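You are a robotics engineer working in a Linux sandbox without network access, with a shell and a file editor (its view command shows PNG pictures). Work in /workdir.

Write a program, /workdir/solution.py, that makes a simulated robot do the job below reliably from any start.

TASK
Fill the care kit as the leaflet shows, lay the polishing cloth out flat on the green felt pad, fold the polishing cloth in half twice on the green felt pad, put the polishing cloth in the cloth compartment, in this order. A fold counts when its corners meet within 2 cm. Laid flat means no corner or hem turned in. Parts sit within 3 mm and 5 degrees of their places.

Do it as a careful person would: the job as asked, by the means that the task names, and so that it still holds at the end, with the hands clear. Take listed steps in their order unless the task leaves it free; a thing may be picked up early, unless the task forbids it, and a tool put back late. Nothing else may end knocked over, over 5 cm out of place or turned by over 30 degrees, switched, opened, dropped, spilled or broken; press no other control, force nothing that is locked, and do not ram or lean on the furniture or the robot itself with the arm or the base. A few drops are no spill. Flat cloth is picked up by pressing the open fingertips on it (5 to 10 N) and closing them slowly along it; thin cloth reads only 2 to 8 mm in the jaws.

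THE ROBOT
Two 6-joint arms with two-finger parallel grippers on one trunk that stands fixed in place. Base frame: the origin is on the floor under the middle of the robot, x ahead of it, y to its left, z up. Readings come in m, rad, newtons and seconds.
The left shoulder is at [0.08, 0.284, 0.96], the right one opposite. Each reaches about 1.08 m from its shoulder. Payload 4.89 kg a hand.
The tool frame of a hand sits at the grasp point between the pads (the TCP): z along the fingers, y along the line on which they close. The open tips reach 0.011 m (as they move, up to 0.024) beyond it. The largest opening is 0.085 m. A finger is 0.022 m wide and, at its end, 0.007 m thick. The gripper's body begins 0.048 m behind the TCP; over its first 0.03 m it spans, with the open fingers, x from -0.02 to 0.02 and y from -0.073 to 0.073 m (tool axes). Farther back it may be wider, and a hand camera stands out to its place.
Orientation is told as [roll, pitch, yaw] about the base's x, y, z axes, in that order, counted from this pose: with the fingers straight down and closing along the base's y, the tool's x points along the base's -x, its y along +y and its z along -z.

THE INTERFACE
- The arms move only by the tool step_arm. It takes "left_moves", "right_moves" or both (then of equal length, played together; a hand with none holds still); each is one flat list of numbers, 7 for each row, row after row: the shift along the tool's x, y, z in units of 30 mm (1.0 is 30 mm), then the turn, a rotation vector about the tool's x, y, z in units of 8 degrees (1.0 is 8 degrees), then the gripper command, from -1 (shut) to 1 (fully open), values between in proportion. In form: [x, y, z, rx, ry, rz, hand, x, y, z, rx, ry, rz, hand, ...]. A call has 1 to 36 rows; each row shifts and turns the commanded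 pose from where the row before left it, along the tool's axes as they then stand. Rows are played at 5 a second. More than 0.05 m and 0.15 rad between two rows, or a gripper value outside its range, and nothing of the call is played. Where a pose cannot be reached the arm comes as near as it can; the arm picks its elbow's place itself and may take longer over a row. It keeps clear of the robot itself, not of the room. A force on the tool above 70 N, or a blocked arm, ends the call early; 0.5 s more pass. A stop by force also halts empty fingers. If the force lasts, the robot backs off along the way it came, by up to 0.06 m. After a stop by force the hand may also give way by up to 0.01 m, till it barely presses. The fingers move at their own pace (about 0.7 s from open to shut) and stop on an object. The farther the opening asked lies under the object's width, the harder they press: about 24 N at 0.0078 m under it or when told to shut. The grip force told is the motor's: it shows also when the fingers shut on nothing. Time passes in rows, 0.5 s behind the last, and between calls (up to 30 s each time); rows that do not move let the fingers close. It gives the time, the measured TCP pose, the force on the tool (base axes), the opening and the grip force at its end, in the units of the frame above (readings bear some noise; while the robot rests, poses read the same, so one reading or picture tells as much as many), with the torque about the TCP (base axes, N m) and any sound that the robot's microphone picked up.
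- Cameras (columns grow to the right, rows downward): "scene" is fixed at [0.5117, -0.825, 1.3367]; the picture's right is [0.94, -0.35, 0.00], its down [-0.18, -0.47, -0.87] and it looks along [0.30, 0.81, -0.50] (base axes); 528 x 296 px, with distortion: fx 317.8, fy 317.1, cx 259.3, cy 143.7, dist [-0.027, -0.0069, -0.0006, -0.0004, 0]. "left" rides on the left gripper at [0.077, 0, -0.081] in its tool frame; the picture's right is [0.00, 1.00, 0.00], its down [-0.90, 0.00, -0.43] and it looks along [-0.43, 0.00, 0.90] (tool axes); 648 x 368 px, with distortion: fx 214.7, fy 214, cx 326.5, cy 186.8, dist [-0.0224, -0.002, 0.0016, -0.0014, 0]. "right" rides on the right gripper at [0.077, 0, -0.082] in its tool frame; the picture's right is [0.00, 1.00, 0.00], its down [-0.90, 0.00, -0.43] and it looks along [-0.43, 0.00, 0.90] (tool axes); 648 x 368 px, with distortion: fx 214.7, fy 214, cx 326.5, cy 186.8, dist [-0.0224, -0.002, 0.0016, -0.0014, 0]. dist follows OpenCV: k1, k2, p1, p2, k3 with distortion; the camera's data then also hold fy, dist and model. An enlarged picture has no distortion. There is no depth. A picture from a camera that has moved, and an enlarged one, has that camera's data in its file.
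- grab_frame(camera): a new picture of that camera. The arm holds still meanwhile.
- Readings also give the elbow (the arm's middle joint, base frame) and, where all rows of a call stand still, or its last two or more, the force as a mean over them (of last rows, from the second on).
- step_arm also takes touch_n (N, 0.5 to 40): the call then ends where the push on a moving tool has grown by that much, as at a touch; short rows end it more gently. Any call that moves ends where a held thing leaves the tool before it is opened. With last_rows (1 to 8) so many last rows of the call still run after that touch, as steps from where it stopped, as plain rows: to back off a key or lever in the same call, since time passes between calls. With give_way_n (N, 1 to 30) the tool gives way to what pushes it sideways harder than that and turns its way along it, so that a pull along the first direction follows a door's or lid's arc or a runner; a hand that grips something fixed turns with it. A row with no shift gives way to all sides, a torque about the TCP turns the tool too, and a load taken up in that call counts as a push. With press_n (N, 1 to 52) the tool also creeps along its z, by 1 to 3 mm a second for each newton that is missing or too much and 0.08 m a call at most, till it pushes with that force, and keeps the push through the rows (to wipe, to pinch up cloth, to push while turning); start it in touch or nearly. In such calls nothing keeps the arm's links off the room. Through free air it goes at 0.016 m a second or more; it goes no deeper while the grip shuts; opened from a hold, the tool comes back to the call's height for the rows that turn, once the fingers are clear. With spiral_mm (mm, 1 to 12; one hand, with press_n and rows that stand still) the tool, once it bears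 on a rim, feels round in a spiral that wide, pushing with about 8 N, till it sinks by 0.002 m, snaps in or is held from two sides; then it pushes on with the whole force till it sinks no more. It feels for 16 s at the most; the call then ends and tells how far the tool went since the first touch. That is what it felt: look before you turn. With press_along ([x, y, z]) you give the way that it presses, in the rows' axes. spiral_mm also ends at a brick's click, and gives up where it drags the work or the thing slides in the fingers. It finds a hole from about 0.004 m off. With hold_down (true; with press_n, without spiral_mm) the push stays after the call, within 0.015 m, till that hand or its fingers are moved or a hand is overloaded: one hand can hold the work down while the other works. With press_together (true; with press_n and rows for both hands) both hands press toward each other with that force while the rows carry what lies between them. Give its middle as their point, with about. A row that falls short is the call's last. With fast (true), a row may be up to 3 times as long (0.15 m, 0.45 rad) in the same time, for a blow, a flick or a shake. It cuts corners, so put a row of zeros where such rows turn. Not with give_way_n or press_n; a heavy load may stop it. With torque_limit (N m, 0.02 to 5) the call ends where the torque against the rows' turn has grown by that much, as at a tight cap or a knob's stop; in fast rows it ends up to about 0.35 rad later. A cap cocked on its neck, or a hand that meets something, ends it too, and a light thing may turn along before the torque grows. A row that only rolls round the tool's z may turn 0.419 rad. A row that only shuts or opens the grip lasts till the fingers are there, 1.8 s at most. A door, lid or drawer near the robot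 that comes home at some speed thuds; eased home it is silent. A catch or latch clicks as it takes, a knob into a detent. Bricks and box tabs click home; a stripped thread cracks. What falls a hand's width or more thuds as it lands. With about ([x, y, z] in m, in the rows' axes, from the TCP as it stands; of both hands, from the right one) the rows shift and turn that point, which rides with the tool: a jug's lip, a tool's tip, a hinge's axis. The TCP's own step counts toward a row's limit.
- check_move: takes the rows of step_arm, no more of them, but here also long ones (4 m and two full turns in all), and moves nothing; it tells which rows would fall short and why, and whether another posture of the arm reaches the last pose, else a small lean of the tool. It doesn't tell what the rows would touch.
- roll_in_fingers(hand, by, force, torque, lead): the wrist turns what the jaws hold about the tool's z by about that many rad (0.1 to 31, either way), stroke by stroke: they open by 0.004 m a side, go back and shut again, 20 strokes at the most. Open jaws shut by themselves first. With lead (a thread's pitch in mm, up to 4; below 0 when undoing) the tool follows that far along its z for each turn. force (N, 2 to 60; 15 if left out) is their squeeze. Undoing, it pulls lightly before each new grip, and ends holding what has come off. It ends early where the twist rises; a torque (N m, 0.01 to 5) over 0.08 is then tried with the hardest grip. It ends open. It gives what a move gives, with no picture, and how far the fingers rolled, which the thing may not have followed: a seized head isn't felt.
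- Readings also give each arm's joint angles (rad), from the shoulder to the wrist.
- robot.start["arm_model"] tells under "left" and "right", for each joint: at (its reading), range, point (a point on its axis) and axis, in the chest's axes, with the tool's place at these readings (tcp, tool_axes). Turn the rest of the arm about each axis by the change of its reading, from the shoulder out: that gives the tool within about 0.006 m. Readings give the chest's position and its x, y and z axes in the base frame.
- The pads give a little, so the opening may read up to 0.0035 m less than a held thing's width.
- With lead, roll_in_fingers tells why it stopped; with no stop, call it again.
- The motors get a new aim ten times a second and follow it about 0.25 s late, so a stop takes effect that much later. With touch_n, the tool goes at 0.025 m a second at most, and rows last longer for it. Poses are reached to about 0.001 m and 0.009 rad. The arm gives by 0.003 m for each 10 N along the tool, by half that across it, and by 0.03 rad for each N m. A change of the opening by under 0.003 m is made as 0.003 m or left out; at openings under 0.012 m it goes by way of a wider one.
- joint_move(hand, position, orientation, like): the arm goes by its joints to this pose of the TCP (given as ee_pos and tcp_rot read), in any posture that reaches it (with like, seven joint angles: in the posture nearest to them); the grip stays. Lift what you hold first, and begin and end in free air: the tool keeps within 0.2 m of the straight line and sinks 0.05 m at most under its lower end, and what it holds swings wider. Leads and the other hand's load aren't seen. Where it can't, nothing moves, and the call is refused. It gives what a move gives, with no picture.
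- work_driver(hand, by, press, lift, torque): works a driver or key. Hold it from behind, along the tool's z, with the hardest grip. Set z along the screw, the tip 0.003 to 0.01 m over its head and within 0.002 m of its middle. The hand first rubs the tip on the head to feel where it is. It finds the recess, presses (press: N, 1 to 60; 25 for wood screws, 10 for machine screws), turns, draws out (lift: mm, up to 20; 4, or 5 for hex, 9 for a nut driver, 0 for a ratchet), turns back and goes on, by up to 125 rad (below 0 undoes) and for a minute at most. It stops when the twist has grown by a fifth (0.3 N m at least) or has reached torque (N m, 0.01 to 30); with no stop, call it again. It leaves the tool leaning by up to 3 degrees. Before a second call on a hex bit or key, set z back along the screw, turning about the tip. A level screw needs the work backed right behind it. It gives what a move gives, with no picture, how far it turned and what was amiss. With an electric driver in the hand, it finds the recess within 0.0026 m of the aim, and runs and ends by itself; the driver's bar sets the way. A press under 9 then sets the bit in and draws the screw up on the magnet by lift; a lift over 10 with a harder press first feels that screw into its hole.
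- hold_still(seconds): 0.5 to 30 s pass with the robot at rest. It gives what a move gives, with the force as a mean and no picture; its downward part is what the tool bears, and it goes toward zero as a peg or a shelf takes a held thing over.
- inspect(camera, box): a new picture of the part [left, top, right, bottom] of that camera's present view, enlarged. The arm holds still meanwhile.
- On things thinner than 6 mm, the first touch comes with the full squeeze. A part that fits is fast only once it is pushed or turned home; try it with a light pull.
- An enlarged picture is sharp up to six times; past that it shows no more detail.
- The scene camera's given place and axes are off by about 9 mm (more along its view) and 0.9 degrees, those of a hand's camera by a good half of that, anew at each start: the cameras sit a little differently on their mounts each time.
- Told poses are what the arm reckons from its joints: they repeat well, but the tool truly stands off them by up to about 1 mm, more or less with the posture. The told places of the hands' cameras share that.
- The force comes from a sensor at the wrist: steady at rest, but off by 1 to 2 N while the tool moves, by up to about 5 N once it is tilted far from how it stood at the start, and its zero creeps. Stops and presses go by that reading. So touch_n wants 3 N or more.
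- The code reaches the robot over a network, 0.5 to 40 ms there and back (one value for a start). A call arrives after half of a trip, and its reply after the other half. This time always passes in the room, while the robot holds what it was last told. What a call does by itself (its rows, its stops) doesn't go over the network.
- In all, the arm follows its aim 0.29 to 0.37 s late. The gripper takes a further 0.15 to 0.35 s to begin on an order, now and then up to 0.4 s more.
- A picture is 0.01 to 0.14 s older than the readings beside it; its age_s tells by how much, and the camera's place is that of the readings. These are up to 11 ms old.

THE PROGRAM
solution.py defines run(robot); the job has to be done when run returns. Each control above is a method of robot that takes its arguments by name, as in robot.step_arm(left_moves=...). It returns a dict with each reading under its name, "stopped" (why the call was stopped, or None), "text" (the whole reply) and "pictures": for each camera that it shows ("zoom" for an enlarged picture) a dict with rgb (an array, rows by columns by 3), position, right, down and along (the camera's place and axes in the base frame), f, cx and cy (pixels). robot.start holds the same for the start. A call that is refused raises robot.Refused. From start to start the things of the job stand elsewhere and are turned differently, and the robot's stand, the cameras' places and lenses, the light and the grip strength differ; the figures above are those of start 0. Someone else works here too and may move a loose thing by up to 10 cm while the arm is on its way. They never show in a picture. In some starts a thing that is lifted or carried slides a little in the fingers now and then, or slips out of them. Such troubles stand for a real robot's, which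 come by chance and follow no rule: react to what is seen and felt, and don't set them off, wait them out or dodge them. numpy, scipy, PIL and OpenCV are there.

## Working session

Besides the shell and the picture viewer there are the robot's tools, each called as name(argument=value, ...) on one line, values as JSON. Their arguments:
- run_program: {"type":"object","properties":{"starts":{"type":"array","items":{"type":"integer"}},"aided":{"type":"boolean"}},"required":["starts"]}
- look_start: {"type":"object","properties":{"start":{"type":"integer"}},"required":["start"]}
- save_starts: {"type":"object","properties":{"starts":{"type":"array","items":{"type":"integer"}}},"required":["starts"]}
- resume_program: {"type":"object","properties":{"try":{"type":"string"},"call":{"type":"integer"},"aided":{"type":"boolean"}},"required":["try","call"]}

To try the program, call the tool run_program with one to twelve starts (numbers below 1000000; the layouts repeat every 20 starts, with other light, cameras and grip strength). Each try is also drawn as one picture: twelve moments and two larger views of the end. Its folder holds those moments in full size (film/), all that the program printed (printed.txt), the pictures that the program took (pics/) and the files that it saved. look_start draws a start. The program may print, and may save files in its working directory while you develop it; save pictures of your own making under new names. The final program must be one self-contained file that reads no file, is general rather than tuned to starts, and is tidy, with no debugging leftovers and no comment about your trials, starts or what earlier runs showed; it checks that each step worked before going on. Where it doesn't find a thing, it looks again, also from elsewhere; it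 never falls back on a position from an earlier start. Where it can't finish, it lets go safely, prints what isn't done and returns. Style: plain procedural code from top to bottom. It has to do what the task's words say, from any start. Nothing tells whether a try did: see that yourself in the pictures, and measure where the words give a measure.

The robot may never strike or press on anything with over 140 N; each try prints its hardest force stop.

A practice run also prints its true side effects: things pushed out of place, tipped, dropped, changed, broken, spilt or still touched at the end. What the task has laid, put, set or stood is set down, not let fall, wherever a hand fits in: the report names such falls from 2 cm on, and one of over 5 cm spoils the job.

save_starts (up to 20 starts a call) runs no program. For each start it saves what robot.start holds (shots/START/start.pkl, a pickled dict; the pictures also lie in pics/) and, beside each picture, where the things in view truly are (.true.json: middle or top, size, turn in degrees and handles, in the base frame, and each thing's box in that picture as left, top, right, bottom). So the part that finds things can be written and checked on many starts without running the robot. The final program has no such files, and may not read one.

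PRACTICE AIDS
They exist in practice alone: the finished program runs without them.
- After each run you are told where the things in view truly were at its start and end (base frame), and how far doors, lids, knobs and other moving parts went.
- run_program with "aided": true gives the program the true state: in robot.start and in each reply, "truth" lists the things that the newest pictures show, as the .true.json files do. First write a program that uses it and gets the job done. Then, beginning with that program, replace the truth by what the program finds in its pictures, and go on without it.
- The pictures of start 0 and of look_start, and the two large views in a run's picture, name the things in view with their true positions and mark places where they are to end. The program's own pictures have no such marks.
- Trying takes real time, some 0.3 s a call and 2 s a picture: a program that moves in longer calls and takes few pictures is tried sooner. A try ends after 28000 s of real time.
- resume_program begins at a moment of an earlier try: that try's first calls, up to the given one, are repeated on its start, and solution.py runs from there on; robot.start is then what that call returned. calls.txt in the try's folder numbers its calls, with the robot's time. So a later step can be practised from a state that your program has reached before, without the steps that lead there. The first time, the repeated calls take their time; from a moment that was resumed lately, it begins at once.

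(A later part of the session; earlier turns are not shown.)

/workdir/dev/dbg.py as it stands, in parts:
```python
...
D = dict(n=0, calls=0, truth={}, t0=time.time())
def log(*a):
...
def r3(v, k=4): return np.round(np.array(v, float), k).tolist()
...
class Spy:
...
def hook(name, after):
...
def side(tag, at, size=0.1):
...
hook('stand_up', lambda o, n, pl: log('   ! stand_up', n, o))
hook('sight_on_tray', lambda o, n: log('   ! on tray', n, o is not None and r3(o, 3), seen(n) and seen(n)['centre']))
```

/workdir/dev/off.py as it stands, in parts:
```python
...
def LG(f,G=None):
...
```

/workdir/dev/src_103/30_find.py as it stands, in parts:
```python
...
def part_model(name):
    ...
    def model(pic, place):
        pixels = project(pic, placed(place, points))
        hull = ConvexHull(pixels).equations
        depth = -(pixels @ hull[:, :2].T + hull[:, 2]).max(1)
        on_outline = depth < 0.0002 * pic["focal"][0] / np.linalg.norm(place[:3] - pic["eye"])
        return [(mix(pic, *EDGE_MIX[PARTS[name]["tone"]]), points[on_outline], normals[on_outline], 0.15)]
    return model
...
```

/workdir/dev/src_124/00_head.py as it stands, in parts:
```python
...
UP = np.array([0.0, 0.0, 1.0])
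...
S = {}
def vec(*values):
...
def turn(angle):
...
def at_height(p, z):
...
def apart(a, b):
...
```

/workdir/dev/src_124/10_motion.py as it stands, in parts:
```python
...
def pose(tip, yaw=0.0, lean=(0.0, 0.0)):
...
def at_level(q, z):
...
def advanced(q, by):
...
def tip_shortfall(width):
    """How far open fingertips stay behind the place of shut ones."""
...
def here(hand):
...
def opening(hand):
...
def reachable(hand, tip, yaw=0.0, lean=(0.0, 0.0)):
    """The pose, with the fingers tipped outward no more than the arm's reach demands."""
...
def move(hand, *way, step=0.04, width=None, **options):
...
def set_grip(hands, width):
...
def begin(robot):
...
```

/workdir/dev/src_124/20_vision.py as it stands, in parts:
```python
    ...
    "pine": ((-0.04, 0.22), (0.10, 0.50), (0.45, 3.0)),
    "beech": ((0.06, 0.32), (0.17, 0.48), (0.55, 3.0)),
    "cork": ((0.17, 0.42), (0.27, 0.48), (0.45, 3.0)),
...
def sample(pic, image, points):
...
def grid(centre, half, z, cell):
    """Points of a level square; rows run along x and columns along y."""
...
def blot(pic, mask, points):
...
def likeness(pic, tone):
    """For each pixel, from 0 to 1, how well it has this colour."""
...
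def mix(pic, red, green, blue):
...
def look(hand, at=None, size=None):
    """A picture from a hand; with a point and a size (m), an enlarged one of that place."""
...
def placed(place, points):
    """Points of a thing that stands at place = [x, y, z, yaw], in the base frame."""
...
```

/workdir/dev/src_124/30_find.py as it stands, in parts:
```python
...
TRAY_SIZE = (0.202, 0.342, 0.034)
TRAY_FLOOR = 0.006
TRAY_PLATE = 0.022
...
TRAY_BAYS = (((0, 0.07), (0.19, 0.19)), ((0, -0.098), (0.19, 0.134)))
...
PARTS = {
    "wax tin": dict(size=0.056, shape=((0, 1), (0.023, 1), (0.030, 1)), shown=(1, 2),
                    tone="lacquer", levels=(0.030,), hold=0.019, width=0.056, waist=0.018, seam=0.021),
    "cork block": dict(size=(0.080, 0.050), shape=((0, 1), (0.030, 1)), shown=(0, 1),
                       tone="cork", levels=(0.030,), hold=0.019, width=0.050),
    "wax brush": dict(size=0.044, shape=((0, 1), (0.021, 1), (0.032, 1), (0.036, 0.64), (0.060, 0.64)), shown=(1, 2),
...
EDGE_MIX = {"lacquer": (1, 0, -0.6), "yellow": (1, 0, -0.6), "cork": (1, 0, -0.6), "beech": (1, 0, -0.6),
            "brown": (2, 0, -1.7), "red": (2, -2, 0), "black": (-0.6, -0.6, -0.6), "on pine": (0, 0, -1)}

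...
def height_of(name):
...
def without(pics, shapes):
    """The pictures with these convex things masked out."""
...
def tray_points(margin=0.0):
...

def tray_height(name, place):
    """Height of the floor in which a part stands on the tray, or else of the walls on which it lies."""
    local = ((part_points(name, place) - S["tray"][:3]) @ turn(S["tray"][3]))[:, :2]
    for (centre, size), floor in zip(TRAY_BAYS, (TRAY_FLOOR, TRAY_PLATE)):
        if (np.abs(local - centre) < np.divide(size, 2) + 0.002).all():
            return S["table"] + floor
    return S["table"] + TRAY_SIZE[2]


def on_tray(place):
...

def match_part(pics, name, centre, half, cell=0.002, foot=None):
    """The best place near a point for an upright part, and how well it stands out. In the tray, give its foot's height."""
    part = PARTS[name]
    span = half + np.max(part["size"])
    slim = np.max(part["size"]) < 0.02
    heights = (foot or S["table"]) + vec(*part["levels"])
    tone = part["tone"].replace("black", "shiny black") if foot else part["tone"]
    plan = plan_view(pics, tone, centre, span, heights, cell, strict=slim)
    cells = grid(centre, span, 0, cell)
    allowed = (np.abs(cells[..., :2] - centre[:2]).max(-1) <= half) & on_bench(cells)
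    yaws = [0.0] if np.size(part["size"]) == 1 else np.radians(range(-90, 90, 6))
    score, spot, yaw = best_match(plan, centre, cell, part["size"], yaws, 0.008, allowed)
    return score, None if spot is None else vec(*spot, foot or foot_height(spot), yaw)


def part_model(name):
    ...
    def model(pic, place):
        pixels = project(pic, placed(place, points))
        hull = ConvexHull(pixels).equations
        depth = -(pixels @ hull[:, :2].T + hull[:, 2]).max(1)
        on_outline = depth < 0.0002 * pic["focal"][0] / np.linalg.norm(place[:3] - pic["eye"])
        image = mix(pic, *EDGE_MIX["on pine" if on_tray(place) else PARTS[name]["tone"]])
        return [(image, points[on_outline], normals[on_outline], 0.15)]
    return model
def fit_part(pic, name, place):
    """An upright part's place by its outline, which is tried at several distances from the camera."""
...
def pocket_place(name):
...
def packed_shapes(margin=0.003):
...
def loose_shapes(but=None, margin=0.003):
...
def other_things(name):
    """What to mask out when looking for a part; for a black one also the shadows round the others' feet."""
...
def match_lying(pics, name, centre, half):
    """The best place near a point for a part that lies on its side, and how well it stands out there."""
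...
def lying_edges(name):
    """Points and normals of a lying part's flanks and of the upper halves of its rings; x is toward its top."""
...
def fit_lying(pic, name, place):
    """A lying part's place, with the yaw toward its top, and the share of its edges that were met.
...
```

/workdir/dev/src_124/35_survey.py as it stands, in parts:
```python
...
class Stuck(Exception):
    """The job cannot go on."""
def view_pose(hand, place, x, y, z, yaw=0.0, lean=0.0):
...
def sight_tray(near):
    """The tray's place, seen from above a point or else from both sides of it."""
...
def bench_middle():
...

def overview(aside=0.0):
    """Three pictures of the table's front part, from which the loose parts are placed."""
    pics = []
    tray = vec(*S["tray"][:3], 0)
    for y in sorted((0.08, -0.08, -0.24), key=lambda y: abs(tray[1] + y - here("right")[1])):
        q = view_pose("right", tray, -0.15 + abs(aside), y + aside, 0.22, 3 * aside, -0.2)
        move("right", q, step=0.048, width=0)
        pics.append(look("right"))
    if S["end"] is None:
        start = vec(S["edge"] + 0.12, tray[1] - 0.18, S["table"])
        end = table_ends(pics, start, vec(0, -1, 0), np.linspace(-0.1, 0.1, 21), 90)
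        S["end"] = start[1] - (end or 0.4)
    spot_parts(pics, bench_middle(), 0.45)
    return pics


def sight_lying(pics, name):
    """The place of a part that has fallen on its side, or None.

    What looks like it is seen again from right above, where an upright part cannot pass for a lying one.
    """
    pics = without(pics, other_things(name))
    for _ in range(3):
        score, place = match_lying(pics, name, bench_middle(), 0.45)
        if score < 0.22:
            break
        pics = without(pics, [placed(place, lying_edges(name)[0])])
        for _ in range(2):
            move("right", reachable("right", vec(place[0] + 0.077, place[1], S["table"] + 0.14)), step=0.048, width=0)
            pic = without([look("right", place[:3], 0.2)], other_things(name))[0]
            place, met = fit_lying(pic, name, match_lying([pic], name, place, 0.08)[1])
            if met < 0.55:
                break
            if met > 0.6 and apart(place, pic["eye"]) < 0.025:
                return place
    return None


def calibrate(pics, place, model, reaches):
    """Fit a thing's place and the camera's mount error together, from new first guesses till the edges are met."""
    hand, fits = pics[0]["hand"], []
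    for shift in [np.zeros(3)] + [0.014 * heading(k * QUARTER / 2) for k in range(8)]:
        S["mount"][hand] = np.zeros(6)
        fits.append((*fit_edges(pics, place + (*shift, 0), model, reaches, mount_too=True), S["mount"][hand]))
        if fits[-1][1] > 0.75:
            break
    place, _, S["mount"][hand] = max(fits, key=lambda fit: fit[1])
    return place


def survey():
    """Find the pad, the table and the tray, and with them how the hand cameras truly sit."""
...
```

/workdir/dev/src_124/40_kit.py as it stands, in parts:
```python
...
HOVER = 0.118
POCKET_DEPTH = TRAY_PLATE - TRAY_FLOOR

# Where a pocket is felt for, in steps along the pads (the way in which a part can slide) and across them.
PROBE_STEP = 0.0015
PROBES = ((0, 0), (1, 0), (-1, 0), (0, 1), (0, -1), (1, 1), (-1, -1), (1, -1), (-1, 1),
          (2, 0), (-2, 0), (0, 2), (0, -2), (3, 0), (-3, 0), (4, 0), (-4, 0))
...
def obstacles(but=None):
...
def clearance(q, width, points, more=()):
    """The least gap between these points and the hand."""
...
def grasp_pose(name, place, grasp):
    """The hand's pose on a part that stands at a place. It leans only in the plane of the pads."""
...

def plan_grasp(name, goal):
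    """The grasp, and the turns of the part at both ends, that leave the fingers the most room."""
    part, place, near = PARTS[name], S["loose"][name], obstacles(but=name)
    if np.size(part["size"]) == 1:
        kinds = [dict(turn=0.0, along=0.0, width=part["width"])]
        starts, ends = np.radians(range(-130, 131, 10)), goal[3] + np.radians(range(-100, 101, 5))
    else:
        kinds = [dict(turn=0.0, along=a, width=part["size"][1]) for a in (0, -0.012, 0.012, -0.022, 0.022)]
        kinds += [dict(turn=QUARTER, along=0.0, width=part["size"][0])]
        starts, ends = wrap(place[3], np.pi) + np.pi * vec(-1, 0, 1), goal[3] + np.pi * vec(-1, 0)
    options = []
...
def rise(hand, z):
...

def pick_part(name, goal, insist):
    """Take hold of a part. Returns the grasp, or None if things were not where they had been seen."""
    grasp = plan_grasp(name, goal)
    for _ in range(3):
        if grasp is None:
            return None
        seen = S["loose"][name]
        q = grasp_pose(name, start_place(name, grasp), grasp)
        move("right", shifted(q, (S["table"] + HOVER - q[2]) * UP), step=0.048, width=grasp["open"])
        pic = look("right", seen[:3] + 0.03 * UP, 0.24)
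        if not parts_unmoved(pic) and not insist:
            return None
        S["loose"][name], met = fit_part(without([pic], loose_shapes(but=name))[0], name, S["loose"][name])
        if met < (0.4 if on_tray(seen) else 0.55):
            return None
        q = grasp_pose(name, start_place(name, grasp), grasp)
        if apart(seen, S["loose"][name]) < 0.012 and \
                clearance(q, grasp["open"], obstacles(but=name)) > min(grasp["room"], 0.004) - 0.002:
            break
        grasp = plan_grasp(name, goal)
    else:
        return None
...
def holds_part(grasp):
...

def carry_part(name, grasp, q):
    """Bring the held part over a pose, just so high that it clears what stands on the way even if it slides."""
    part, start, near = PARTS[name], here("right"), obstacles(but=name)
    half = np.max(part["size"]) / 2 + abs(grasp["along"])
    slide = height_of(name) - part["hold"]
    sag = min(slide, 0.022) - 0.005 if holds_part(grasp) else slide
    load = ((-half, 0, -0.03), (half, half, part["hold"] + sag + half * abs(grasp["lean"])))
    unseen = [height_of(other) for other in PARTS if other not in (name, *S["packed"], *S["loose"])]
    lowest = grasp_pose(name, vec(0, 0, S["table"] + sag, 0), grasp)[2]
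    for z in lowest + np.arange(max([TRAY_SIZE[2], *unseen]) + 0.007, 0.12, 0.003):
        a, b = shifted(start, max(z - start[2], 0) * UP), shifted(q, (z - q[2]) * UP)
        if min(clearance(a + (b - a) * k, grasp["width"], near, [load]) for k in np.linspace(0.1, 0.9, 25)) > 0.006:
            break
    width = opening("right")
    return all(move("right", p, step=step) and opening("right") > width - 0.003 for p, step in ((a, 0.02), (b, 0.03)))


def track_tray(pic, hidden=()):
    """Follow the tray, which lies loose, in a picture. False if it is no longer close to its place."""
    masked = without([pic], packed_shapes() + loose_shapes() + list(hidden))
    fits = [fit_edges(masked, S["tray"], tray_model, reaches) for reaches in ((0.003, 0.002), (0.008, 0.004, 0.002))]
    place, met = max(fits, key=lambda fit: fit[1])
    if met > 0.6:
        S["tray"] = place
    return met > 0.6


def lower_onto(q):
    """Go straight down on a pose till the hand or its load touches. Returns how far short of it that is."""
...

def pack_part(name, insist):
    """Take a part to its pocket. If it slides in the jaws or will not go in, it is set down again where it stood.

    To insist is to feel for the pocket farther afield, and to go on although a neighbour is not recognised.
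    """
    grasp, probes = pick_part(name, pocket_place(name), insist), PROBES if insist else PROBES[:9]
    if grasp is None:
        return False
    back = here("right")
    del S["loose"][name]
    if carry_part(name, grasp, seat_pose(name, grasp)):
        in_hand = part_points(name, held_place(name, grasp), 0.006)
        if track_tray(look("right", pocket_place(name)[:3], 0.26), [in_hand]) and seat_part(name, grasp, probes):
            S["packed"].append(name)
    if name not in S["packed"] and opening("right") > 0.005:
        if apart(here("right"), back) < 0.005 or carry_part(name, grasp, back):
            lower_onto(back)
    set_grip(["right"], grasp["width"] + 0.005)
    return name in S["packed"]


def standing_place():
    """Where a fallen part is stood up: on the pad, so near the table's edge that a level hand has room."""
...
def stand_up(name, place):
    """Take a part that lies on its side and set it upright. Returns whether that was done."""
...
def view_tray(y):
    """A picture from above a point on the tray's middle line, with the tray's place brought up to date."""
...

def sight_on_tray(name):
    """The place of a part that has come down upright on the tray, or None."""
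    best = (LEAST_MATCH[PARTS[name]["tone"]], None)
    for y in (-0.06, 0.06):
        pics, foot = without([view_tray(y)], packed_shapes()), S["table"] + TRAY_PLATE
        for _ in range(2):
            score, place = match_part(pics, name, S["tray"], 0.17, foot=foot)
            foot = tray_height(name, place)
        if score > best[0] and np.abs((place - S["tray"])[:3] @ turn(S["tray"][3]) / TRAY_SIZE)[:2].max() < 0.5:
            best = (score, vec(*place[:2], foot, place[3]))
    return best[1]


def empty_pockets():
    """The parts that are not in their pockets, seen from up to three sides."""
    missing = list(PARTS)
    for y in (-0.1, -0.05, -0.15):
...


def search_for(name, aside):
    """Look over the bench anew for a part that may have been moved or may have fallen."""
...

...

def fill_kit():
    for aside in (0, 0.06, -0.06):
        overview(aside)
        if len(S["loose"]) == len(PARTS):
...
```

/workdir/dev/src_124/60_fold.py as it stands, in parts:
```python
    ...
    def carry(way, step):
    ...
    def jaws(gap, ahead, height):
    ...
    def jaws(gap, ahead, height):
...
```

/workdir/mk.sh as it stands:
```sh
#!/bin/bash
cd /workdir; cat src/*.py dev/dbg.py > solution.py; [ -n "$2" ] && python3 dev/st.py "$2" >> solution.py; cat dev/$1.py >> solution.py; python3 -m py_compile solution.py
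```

View /workdir/v/a.png

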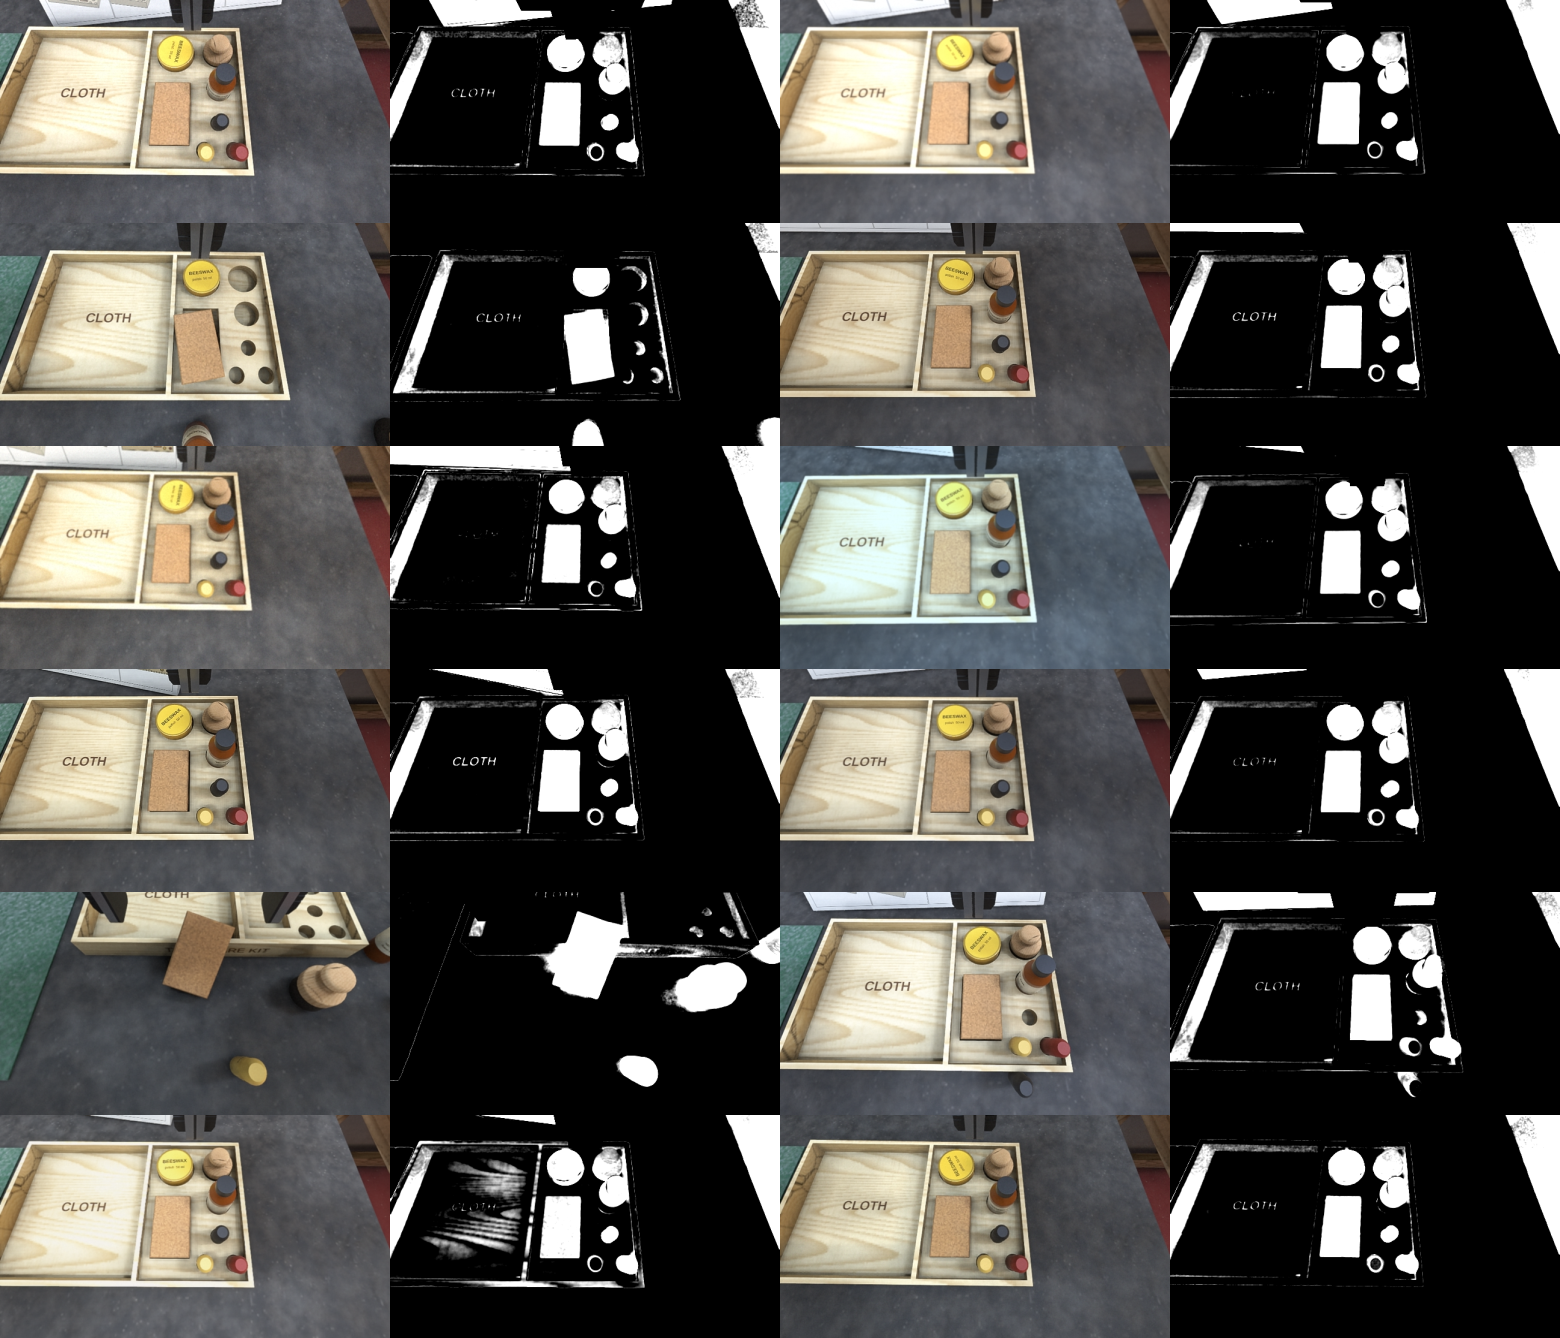

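```bash
cd /workdir; python3 - <<'E'
import re
def sub(f,a,b,n=1):
    s=open(f).read(); assert s.count(a)>=1,(f,a); open(f,'w').write(s.replace(a,b) if n==0 else s.replace(a,b,n))
def cut(f,a,b,new=''):
    s=open(f).read(); i=s.index(a); j=s.index(b,i) if b else len(s); open(f,'w').write(s[:i]+new+s[j:])
V,F,SV,K='src/20_vision.py','src/30_find.py','src/35_survey.py','src/40_kit.py'
sub(V,'''    "beech": ((0.06''','''    "shaded pine": ((-0.04, 0.16), (0.06, 0.52), (-0.1, 3.0)),
    "beech": ((0.06''')
sub(F,''', "on pine": (0, 0, -1)}''','}')
cut(F,'def tray_height(','def match_part(','''def ground_height(points):
    """The height of the table or of the tray under these points."""
    local = ((points - S["tray"][:3]) @ turn(S["tray"][3]))[..., :2]
    height = TRAY_SIZE[2] * (np.abs(local) < np.divide(TRAY_SIZE[:2], 2)).all(-1)
    for (centre, size), floor in zip(TRAY_BAYS, (TRAY_FLOOR, TRAY_PLATE)):
        height = np.where((np.abs(local - centre) < np.divide(size, 2)).all(-1), floor, height)
    return S["table"] + height


def on_bench(points):
    """Which points lie on the part of the table where loose parts can be; the leaflet is behind the tray."""
    x, y = points[..., 0], points[..., 1]
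    depth = np.where(y < S["tray"][1] - TRAY_SIZE[1] / 2 - 0.02, 0.16, TRAY_SIZE[0] / 2)
    return (x > S["edge"]) & (x < S["tray"][0] + depth) & (y > S["end"]) & (y < S["pad"][1] + 0.05)


''')
sub(F,'''        image = mix(pic, *EDGE_MIX["on pine" if on_tray(place) else PARTS[name]["tone"]])
        return [(image, points[on_outline], normals[on_outline], 0.15)]''','''        return [(mix(pic, *EDGE_MIX[PARTS[name]["tone"]]), points[on_outline], normals[on_outline], 0.15)]''')
s=open(F).read().rstrip('\n')+'''


def foreign(pic, name):
    """Which pixels show neither the table, the pad nor the tray, or have the colour of this part."""
    off_tray, far_off_tray = np.ones_like(pic["free"]), np.ones_like(pic["free"])
    blot(pic, off_tray, tray_points(-0.003))
    blot(pic, far_off_tray, tray_points(0.003))
    ground = np.maximum(np.minimum(likeness(pic, "table"), 1 - likeness(pic, "black")), likeness(pic, "felt"))
    strange = np.maximum(off_tray * ground, (1 - far_off_tray) * likeness(pic, "shaded pine")) < 0.5
    if PARTS[name]["tone"] != "beech":
        strange |= (likeness(pic, PARTS[name]["tone"]) > 0.5) & ~pic["glare"]
    return strange


def stray_lump(pics, name, centre, half, cell):
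    """Points that fill the largest space which no picture shows to be empty and no known part takes up."""
    cells = np.array([grid(centre, half, S["table"] + z, cell) for z in np.arange(0.002, 0.11, cell)])
    solid, views = on_bench(cells) & (cells[..., 2] > ground_height(cells)), 0
    for pic in without(pics, packed_shapes() + loose_shapes(name)):
        free, strange = np.moveaxis(sample(pic, np.dstack([pic["free"], foreign(pic, name)]), cells), -1, 0)
        sight = cells - pic["eye"]
        behind = pic["eye"] + sight * (S["table"] + TRAY_PLATE - pic["eye"][2]) / sight[..., 2:]
        seen = (free > 0.99) & on_bench(behind)
        solid &= ~seen | (strange > 0.5)
        views += seen
    labels, _ = ndimage.label(ndimage.binary_opening(solid & (views > 1), np.ones((round(0.008 / cell),) * 3)))
    sizes = np.bincount(labels.ravel())
    sizes[0] = 0
    if sizes.max() * cell ** 3 < 3e-6:
        return cells[labels < 0]
    middle = cells[labels == sizes.argmax()].mean(0)
    close = np.linalg.norm(cells - middle, axis=-1) < max(height_of(name), np.max(PARTS[name]["size"]))
    return cells[close & (sizes > 0.15 * sizes.max())[labels]]


'''
open(F,'w').write(s)

cut(SV,'def overview(','    if S["end"] is None','''def overview(aside=0.0):
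    """Three pictures of the table's front part, from which the loose parts are placed.

    Pictures from aside are also taken from farther forward, where they show the foot of the tray's wall.
    """
    pics = []
    tray = vec(*S["tray"][:3], 0)
    for y in sorted((0.08, -0.08, -0.24), key=lambda y: abs(tray[1] + y - here("right")[1])):
        q = view_pose("right", tray, 1.8 * abs(aside) - 0.15, y + aside, 0.22, 3 * aside, -0.2 - 2.5 * abs(aside))
        move("right", q, step=0.048, width=0)
        pics.append(look("right"))
''')
cut(SV,'def sight_lying(','def calibrate(','''def look_closely(spot, aside=(0, 0)):
    """An enlarged picture of a place on the bench, with the right hand's camera above it or off to a side."""
    move("right", reachable("right", at_height(spot, S["table"] + 0.145) + (0.077 + aside[0], aside[1], 0)),
         step=0.048, width=0)
    return look("right", spot[:3], 0.2)


def sight_lying(pics, name):
    """The place of a part that has fallen on its side, or None.

    What looks like it is seen again from right above, where an upright part cannot pass for a lying one.
    """
    pics = without(pics, other_things(name))
    for _ in range(3):
        score, place = match_lying(pics, name, bench_middle(), 0.45)
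        if score < 0.22:
            break
        pics = without(pics, [placed(place, lying_edges(name)[0])])
        for _ in range(2):
            pic = without([look_closely(place)], other_things(name))[0]
            place, met = fit_lying(pic, name, match_lying([pic], name, place, 0.08)[1])
            score, upright = match_part([pic], name, place, 0.05)
            if score > 0.1 and fit_part(pic, name, upright)[1] > max(met, 0.85):
                S["loose"][name] = upright
                return None
            if met < 0.55:
                break
            if met > 0.6 and apart(place, pic["eye"]) < 0.025:
                return place
    return None


''')

cut(K,'def carry_part(','def track_tray(','''def carry(name, q, load, lowest):
    """Bring the held part over a pose, just so high that its box (in the tool's axes) clears what is on the way.

    lowest is the fingertips' height with that box on the table. Returns whether the part is still held.
    """
    start, width, near = here("right"), opening("right"), obstacles(but=name)
    unseen = [height_of(other) for other in PARTS if other not in (name, *S["packed"], *S["loose"])]
    for z in lowest + np.arange(max([TRAY_SIZE[2], *unseen]) + 0.007, 0.12, 0.003):
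        a, b = at_level(start, max(z, start[2])), at_level(q, z)
        if min(clearance(a + (b - a) * k, width, near, [load]) for k in np.linspace(0.1, 0.9, 25)) > 0.006:
            break
    if all(move("right", p, step=step) and opening("right") > width - 0.003 for p, step in ((a, 0.02), (b, 0.03))):
        return True
    set_grip(["right"], 0)
    return False


def carry_part(name, grasp, q):
    """Carry an upright part, with room for it to slide down in the jaws."""
    part = PARTS[name]
    half = np.max(part["size"]) / 2 + abs(grasp["along"])
    slide = height_of(name) - part["hold"]
    sag = min(slide, 0.022) - 0.005 if holds_part(grasp) else slide
    load = ((-half, 0, -0.03), (half, half, part["hold"] + sag + half * abs(grasp["lean"])))
    return carry(name, q, load, grasp_pose(name, vec(0, 0, S["table"] + sag, 0), grasp)[2])


''')
sub(K,'''        if met < (0.4 if on_tray(seen) else 0.55):''','''        if met < 0.55:''')
sub(K,'def pick_part(name, goal, insist):\n    """Take hold of a part. Returns the grasp, or None if things were not where they had been seen."""\n    grasp = plan_grasp(name, goal)',
 'def pick_part(name, insist):\n    """Take hold of a part. Returns the grasp, or None if things were not where they had been seen.\n\n    To insist is to go on although a neighbour is not recognised.\n    """\n    grasp = plan_grasp(name)')
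sub(K,'        grasp = plan_grasp(name, goal)','        grasp = plan_grasp(name)')
sub(K,'def plan_grasp(name, goal):','def plan_grasp(name):')
sub(K,'part, place, near = PARTS[name], S["loose"][name], obstacles(but=name)','part, place, goal, near = PARTS[name], S["loose"][name], pocket_place(name), obstacles(but=name)')
cut(K,'def pack_part(','    back = here("right")','''def pack_part(name, grasp, probes):
    """Take the held part to its pocket. If it slides in the jaws or will not go in, set it down where it stood."""
''')
cut(K,'def sight_on_tray(','def empty_pockets(')
cut(K,'def search_for(','def fill_kit(','''def sight_stray(pics, name):
    """Points that fill a part which has come to lie on the tray or to lean on something; none if it is not seen."""
    lump = stray_lump(pics + [view_tray(y) for y in (-0.12, 0, 0.12)], name, bench_middle(), 0.36, 0.004)
    if len(lump):
        middle = lump.mean(0)
        pics = [look_closely(middle, aside) for aside in ((0, 0.15), (-0.1, 0), (0, -0.15), (0, 0))]
        lump = stray_lump(pics, name, middle, 0.07, 0.002)
    return lump


def stray_grasp(name, lump):
    """The pose and the opening with which the jaws reach well down a lump's sides, where it is narrow."""
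    middle = lump.mean(0)
    ground = grid(middle, 0.075, 0, 0.003).reshape(-1, 3)
    near = np.concatenate([obstacles(but=name), ground + np.outer(ground_height(ground), UP)])
    options = []
    for yaw in np.radians(range(-90, 90, 10)):
        local = (lump - middle) @ turn(yaw)
        for along in np.ptp(local[:, 0]) * vec(0, -0.2, 0.2):
            between = local[np.abs(local[:, 0] - along) < 0.011]
            if len(between) < 0.1 * len(local):
                continue
            low, high = np.percentile(between[:, 1], (1, 99))
            centre = middle + turn(yaw) @ vec(along, (low + high) / 2, between[:, 2].mean())
            for depth in np.arange(0.016, -0.01, -0.002):
                q = reachable("right", centre - (depth + tip_shortfall(high - low)) * UP, yaw)
                if high - low < 0.075 and min(clearance(q, high - low + spare, near) for spare in (0, 0.01)) > 0.001:
                    options.append((min(depth, 0.01) - 0.8 * (high - low) - 0.2 * abs(along), q, high - low + 0.01))
                    break
    return max(options, key=lambda option: option[0])[1:] if options else None


def fetch_stray(name, lump):
    """Take a part however it lies and set it down on the pad, where there is room. Returns whether it was moved."""
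    grasp = stray_grasp(name, lump)
    if grasp is None:
        return False
    q, width = grasp
    move("right", advanced(q, (q[2] - S["table"] - 0.145)), advanced(q, -0.05), width=width)
    move("right", q, step=0.005, touch_n=5)
    if here("right")[2] < q[2] + 0.006:
        set_grip(["right"], 0)
    held = S["grip"]["right"] == 0 and opening("right") > 0.012
    if held:
        half, hang = np.linalg.norm((lump - q[:3])[:, :2], axis=1).max(), q[2] - lump[:, 2].min() + 0.015
        goal = pose(placed(S["pad"], vec(-0.07, -0.09, 0.008)), q[3], q[4:])
        if carry(name, goal, ((-half, 0, -0.03), (half, half, hang)), S["table"] + hang):
            lower_onto(goal)
    set_grip(["right"], width)
    rise("right", S["table"] + 0.145)
    return held


def search_for(name, misses):
    """Look over the bench anew for a part that may have been moved or may have fallen, and get it upright."""
    S["tray"] = sight_tray(S["tray"][:3])
    pics = overview(SIDE_STEPS[misses % 3])
    fallen = sight_lying(pics, name) if "waist" in PARTS[name] else None
    if fallen is not None and stand_up(name, fallen):
        S["loose"][name] = standing_place()
    elif name not in S["loose"] or misses > 1:
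        lump = sight_stray(pics, name)
        return len(lump) > 0 and fetch_stray(name, lump)
    return False


def find_and_pack(name):
    misses = 0
    for attempt in range(10):
        if (attempt or name not in S["loose"]) and search_for(name, misses):
            misses = 0
            continue
        grasp = pick_part(name, attempt > 1) if name in S["loose"] else None
        misses = 0 if grasp else misses + 1
        done = grasp and pack_part(name, grasp, PROBES if attempt > 1 else PROBES[:9])
        rise("right", S["table"] + HOVER)
        if done:
            return
    raise Stuck(f"the {name} could not be packed")


''')
sub(K,'    for aside in (0, 0.06, -0.06):\n        overview(aside)','    for aside in SIDE_STEPS:\n        overview(aside)')
sub(K,'POCKET_DEPTH = TRAY_PLATE - TRAY_FLOOR\n','POCKET_DEPTH = TRAY_PLATE - TRAY_FLOOR\nSIDE_STEPS = (0.0, 0.06, -0.06)\n')
s=open(K).read().rstrip('\n')+'\n\n\n'; open(K,'w').write(s)
sub('dev/dbg.py',"hook('sight_on_tray', lambda o, n: log('   ! on tray', n, o is not None and r3(o, 3), seen(n) and seen(n)['centre']))",
"""hook('stray_lump', lambda o, pics, n, *a: log('   ! lump', n, len(o) and (r3(o.mean(0), 3), r3(np.ptp(o, axis=0), 3)), D['truth'].get(n, {}).get('centre')))
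hook('stray_grasp', lambda o, *a: log('   ! grasp', o and (r3(o[0], 3), round(o[1], 3))))
hook('fetch_stray', lambda o, *a: log('   ! fetch', o))""")
E
cat > dev/r_drop.py <<'E'
# kit only; the bench opens the jaws part way through the first carry of chosen parts
_carry = carry_part
def carry_part(name, grasp, q):
    if name in D['plan'] and name not in S['loose']:
        kind = D['plan'].pop(name); rng = D['rng']
        start = here('right'); z = S['table'] + PARTS[name]['hold'] + (0.056 if len(S['packed']) < 4 else 0.075)
        ks = np.linspace(0, 1, 101); pts = start[:3] + ks[:, None] * (q - start)[:3]
        inside = ground_height(pts) > S['table']; k0 = ks[inside.argmax()]; L = apart(start, q)
        k = k0 + (rng.uniform(-0.03, 0.0) if kind == 'wall' else rng.uniform(0.0, 0.7) * (1 - k0) * L) / L
        if len(S['packed']) >= 4: z = S['table'] + 0.128 if kind != 'wall' else z
        a, b = at_level(start, z), at_level(q, z)
        move('right', a, step=0.02); move('right', a + (b - a) * min(k, 0.95), step=0.03)
        set_grip(['right'], grasp['width'] + 0.012); set_grip(['right'], 0)
        log('   ! DROP', name, kind, r3((here('right')[:3] - S['tray'][:3]), 3))
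        return False
    return _carry(name, grasp, q)
_fp = find_and_pack
def find_and_pack(name):
    t0 = S['now']['t']; bad = name in D['plan']
    try: _fp(name); bad and log('   ! ok', name, round(S['now']['t'] - t0))
    except Stuck as e: log('   ! STUCK', name); raise
def run(robot):
    begin(Spy(robot)); seed = int(robot.start['pictures']['scene']['rgb'].sum()) % 100000
    D['rng'] = rng = np.random.default_rng(seed); names = list(PARTS)
    D['plan'] = {names[i]: str(rng.choice(['wall', 'over'])) for i in rng.choice(7, 3, replace=False)}
    try:
        survey(); fill_kit(); print('kit done')
    except Stuck as e: print('stuck', e)
    finally:
        for l in open('log.txt'):
            if l.startswith(('   ! DROP', '   ! ok', '   ! STUCK', '   ! fetch', '   ! stand', 'hook')): print(l.strip()[2:90])
        print(round(S['now']['t']), round(time.time() - D['t0']))
E
./mk.sh r_drop; grep -n "on_tray\|tray_height" src/*.py
```

```text
(no output)
```

```bash
cd /workdir; cat > dev/t12.py <<'E'
exec(open('dev/off.py').read())
import time
pics=[LG(f'124_start414/0{n}') for n in (31,32,33,34,37,38,39,40)]
t=time.time(); lump=stray_lump(pics,'cork block',bench_middle(),0.36,0.004); print(time.time()-t,len(lump),lump.mean(0),np.ptp(lump,axis=0),pics[-1]['T']['cork block']['centre'])
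t=time.time(); lump=stray_lump(pics,'cork block',lump.mean(0),0.07,0.002); print(time.time()-t,len(lump),lump.mean(0),np.ptp(lump,axis=0))
t=time.time(); print(stray_grasp('cork block',lump),time.time()-t)
E
python3 dev/t12.py
```

```text
1.5196006298065186 4324 [ 0.7443 -0.2475  0.7767] [0.092 0.072 0.092] [0.743, -0.246, 0.779]
0.8514542579650879 34221 [ 0.7447 -0.2475  0.777 ] [0.094 0.072 0.092]
(array([ 0.7293, -0.2391,  0.7545, -0.3491,  0.    ,  0.    ]), np.float64(0.06604989038414502)) 0.6380112171173096
```

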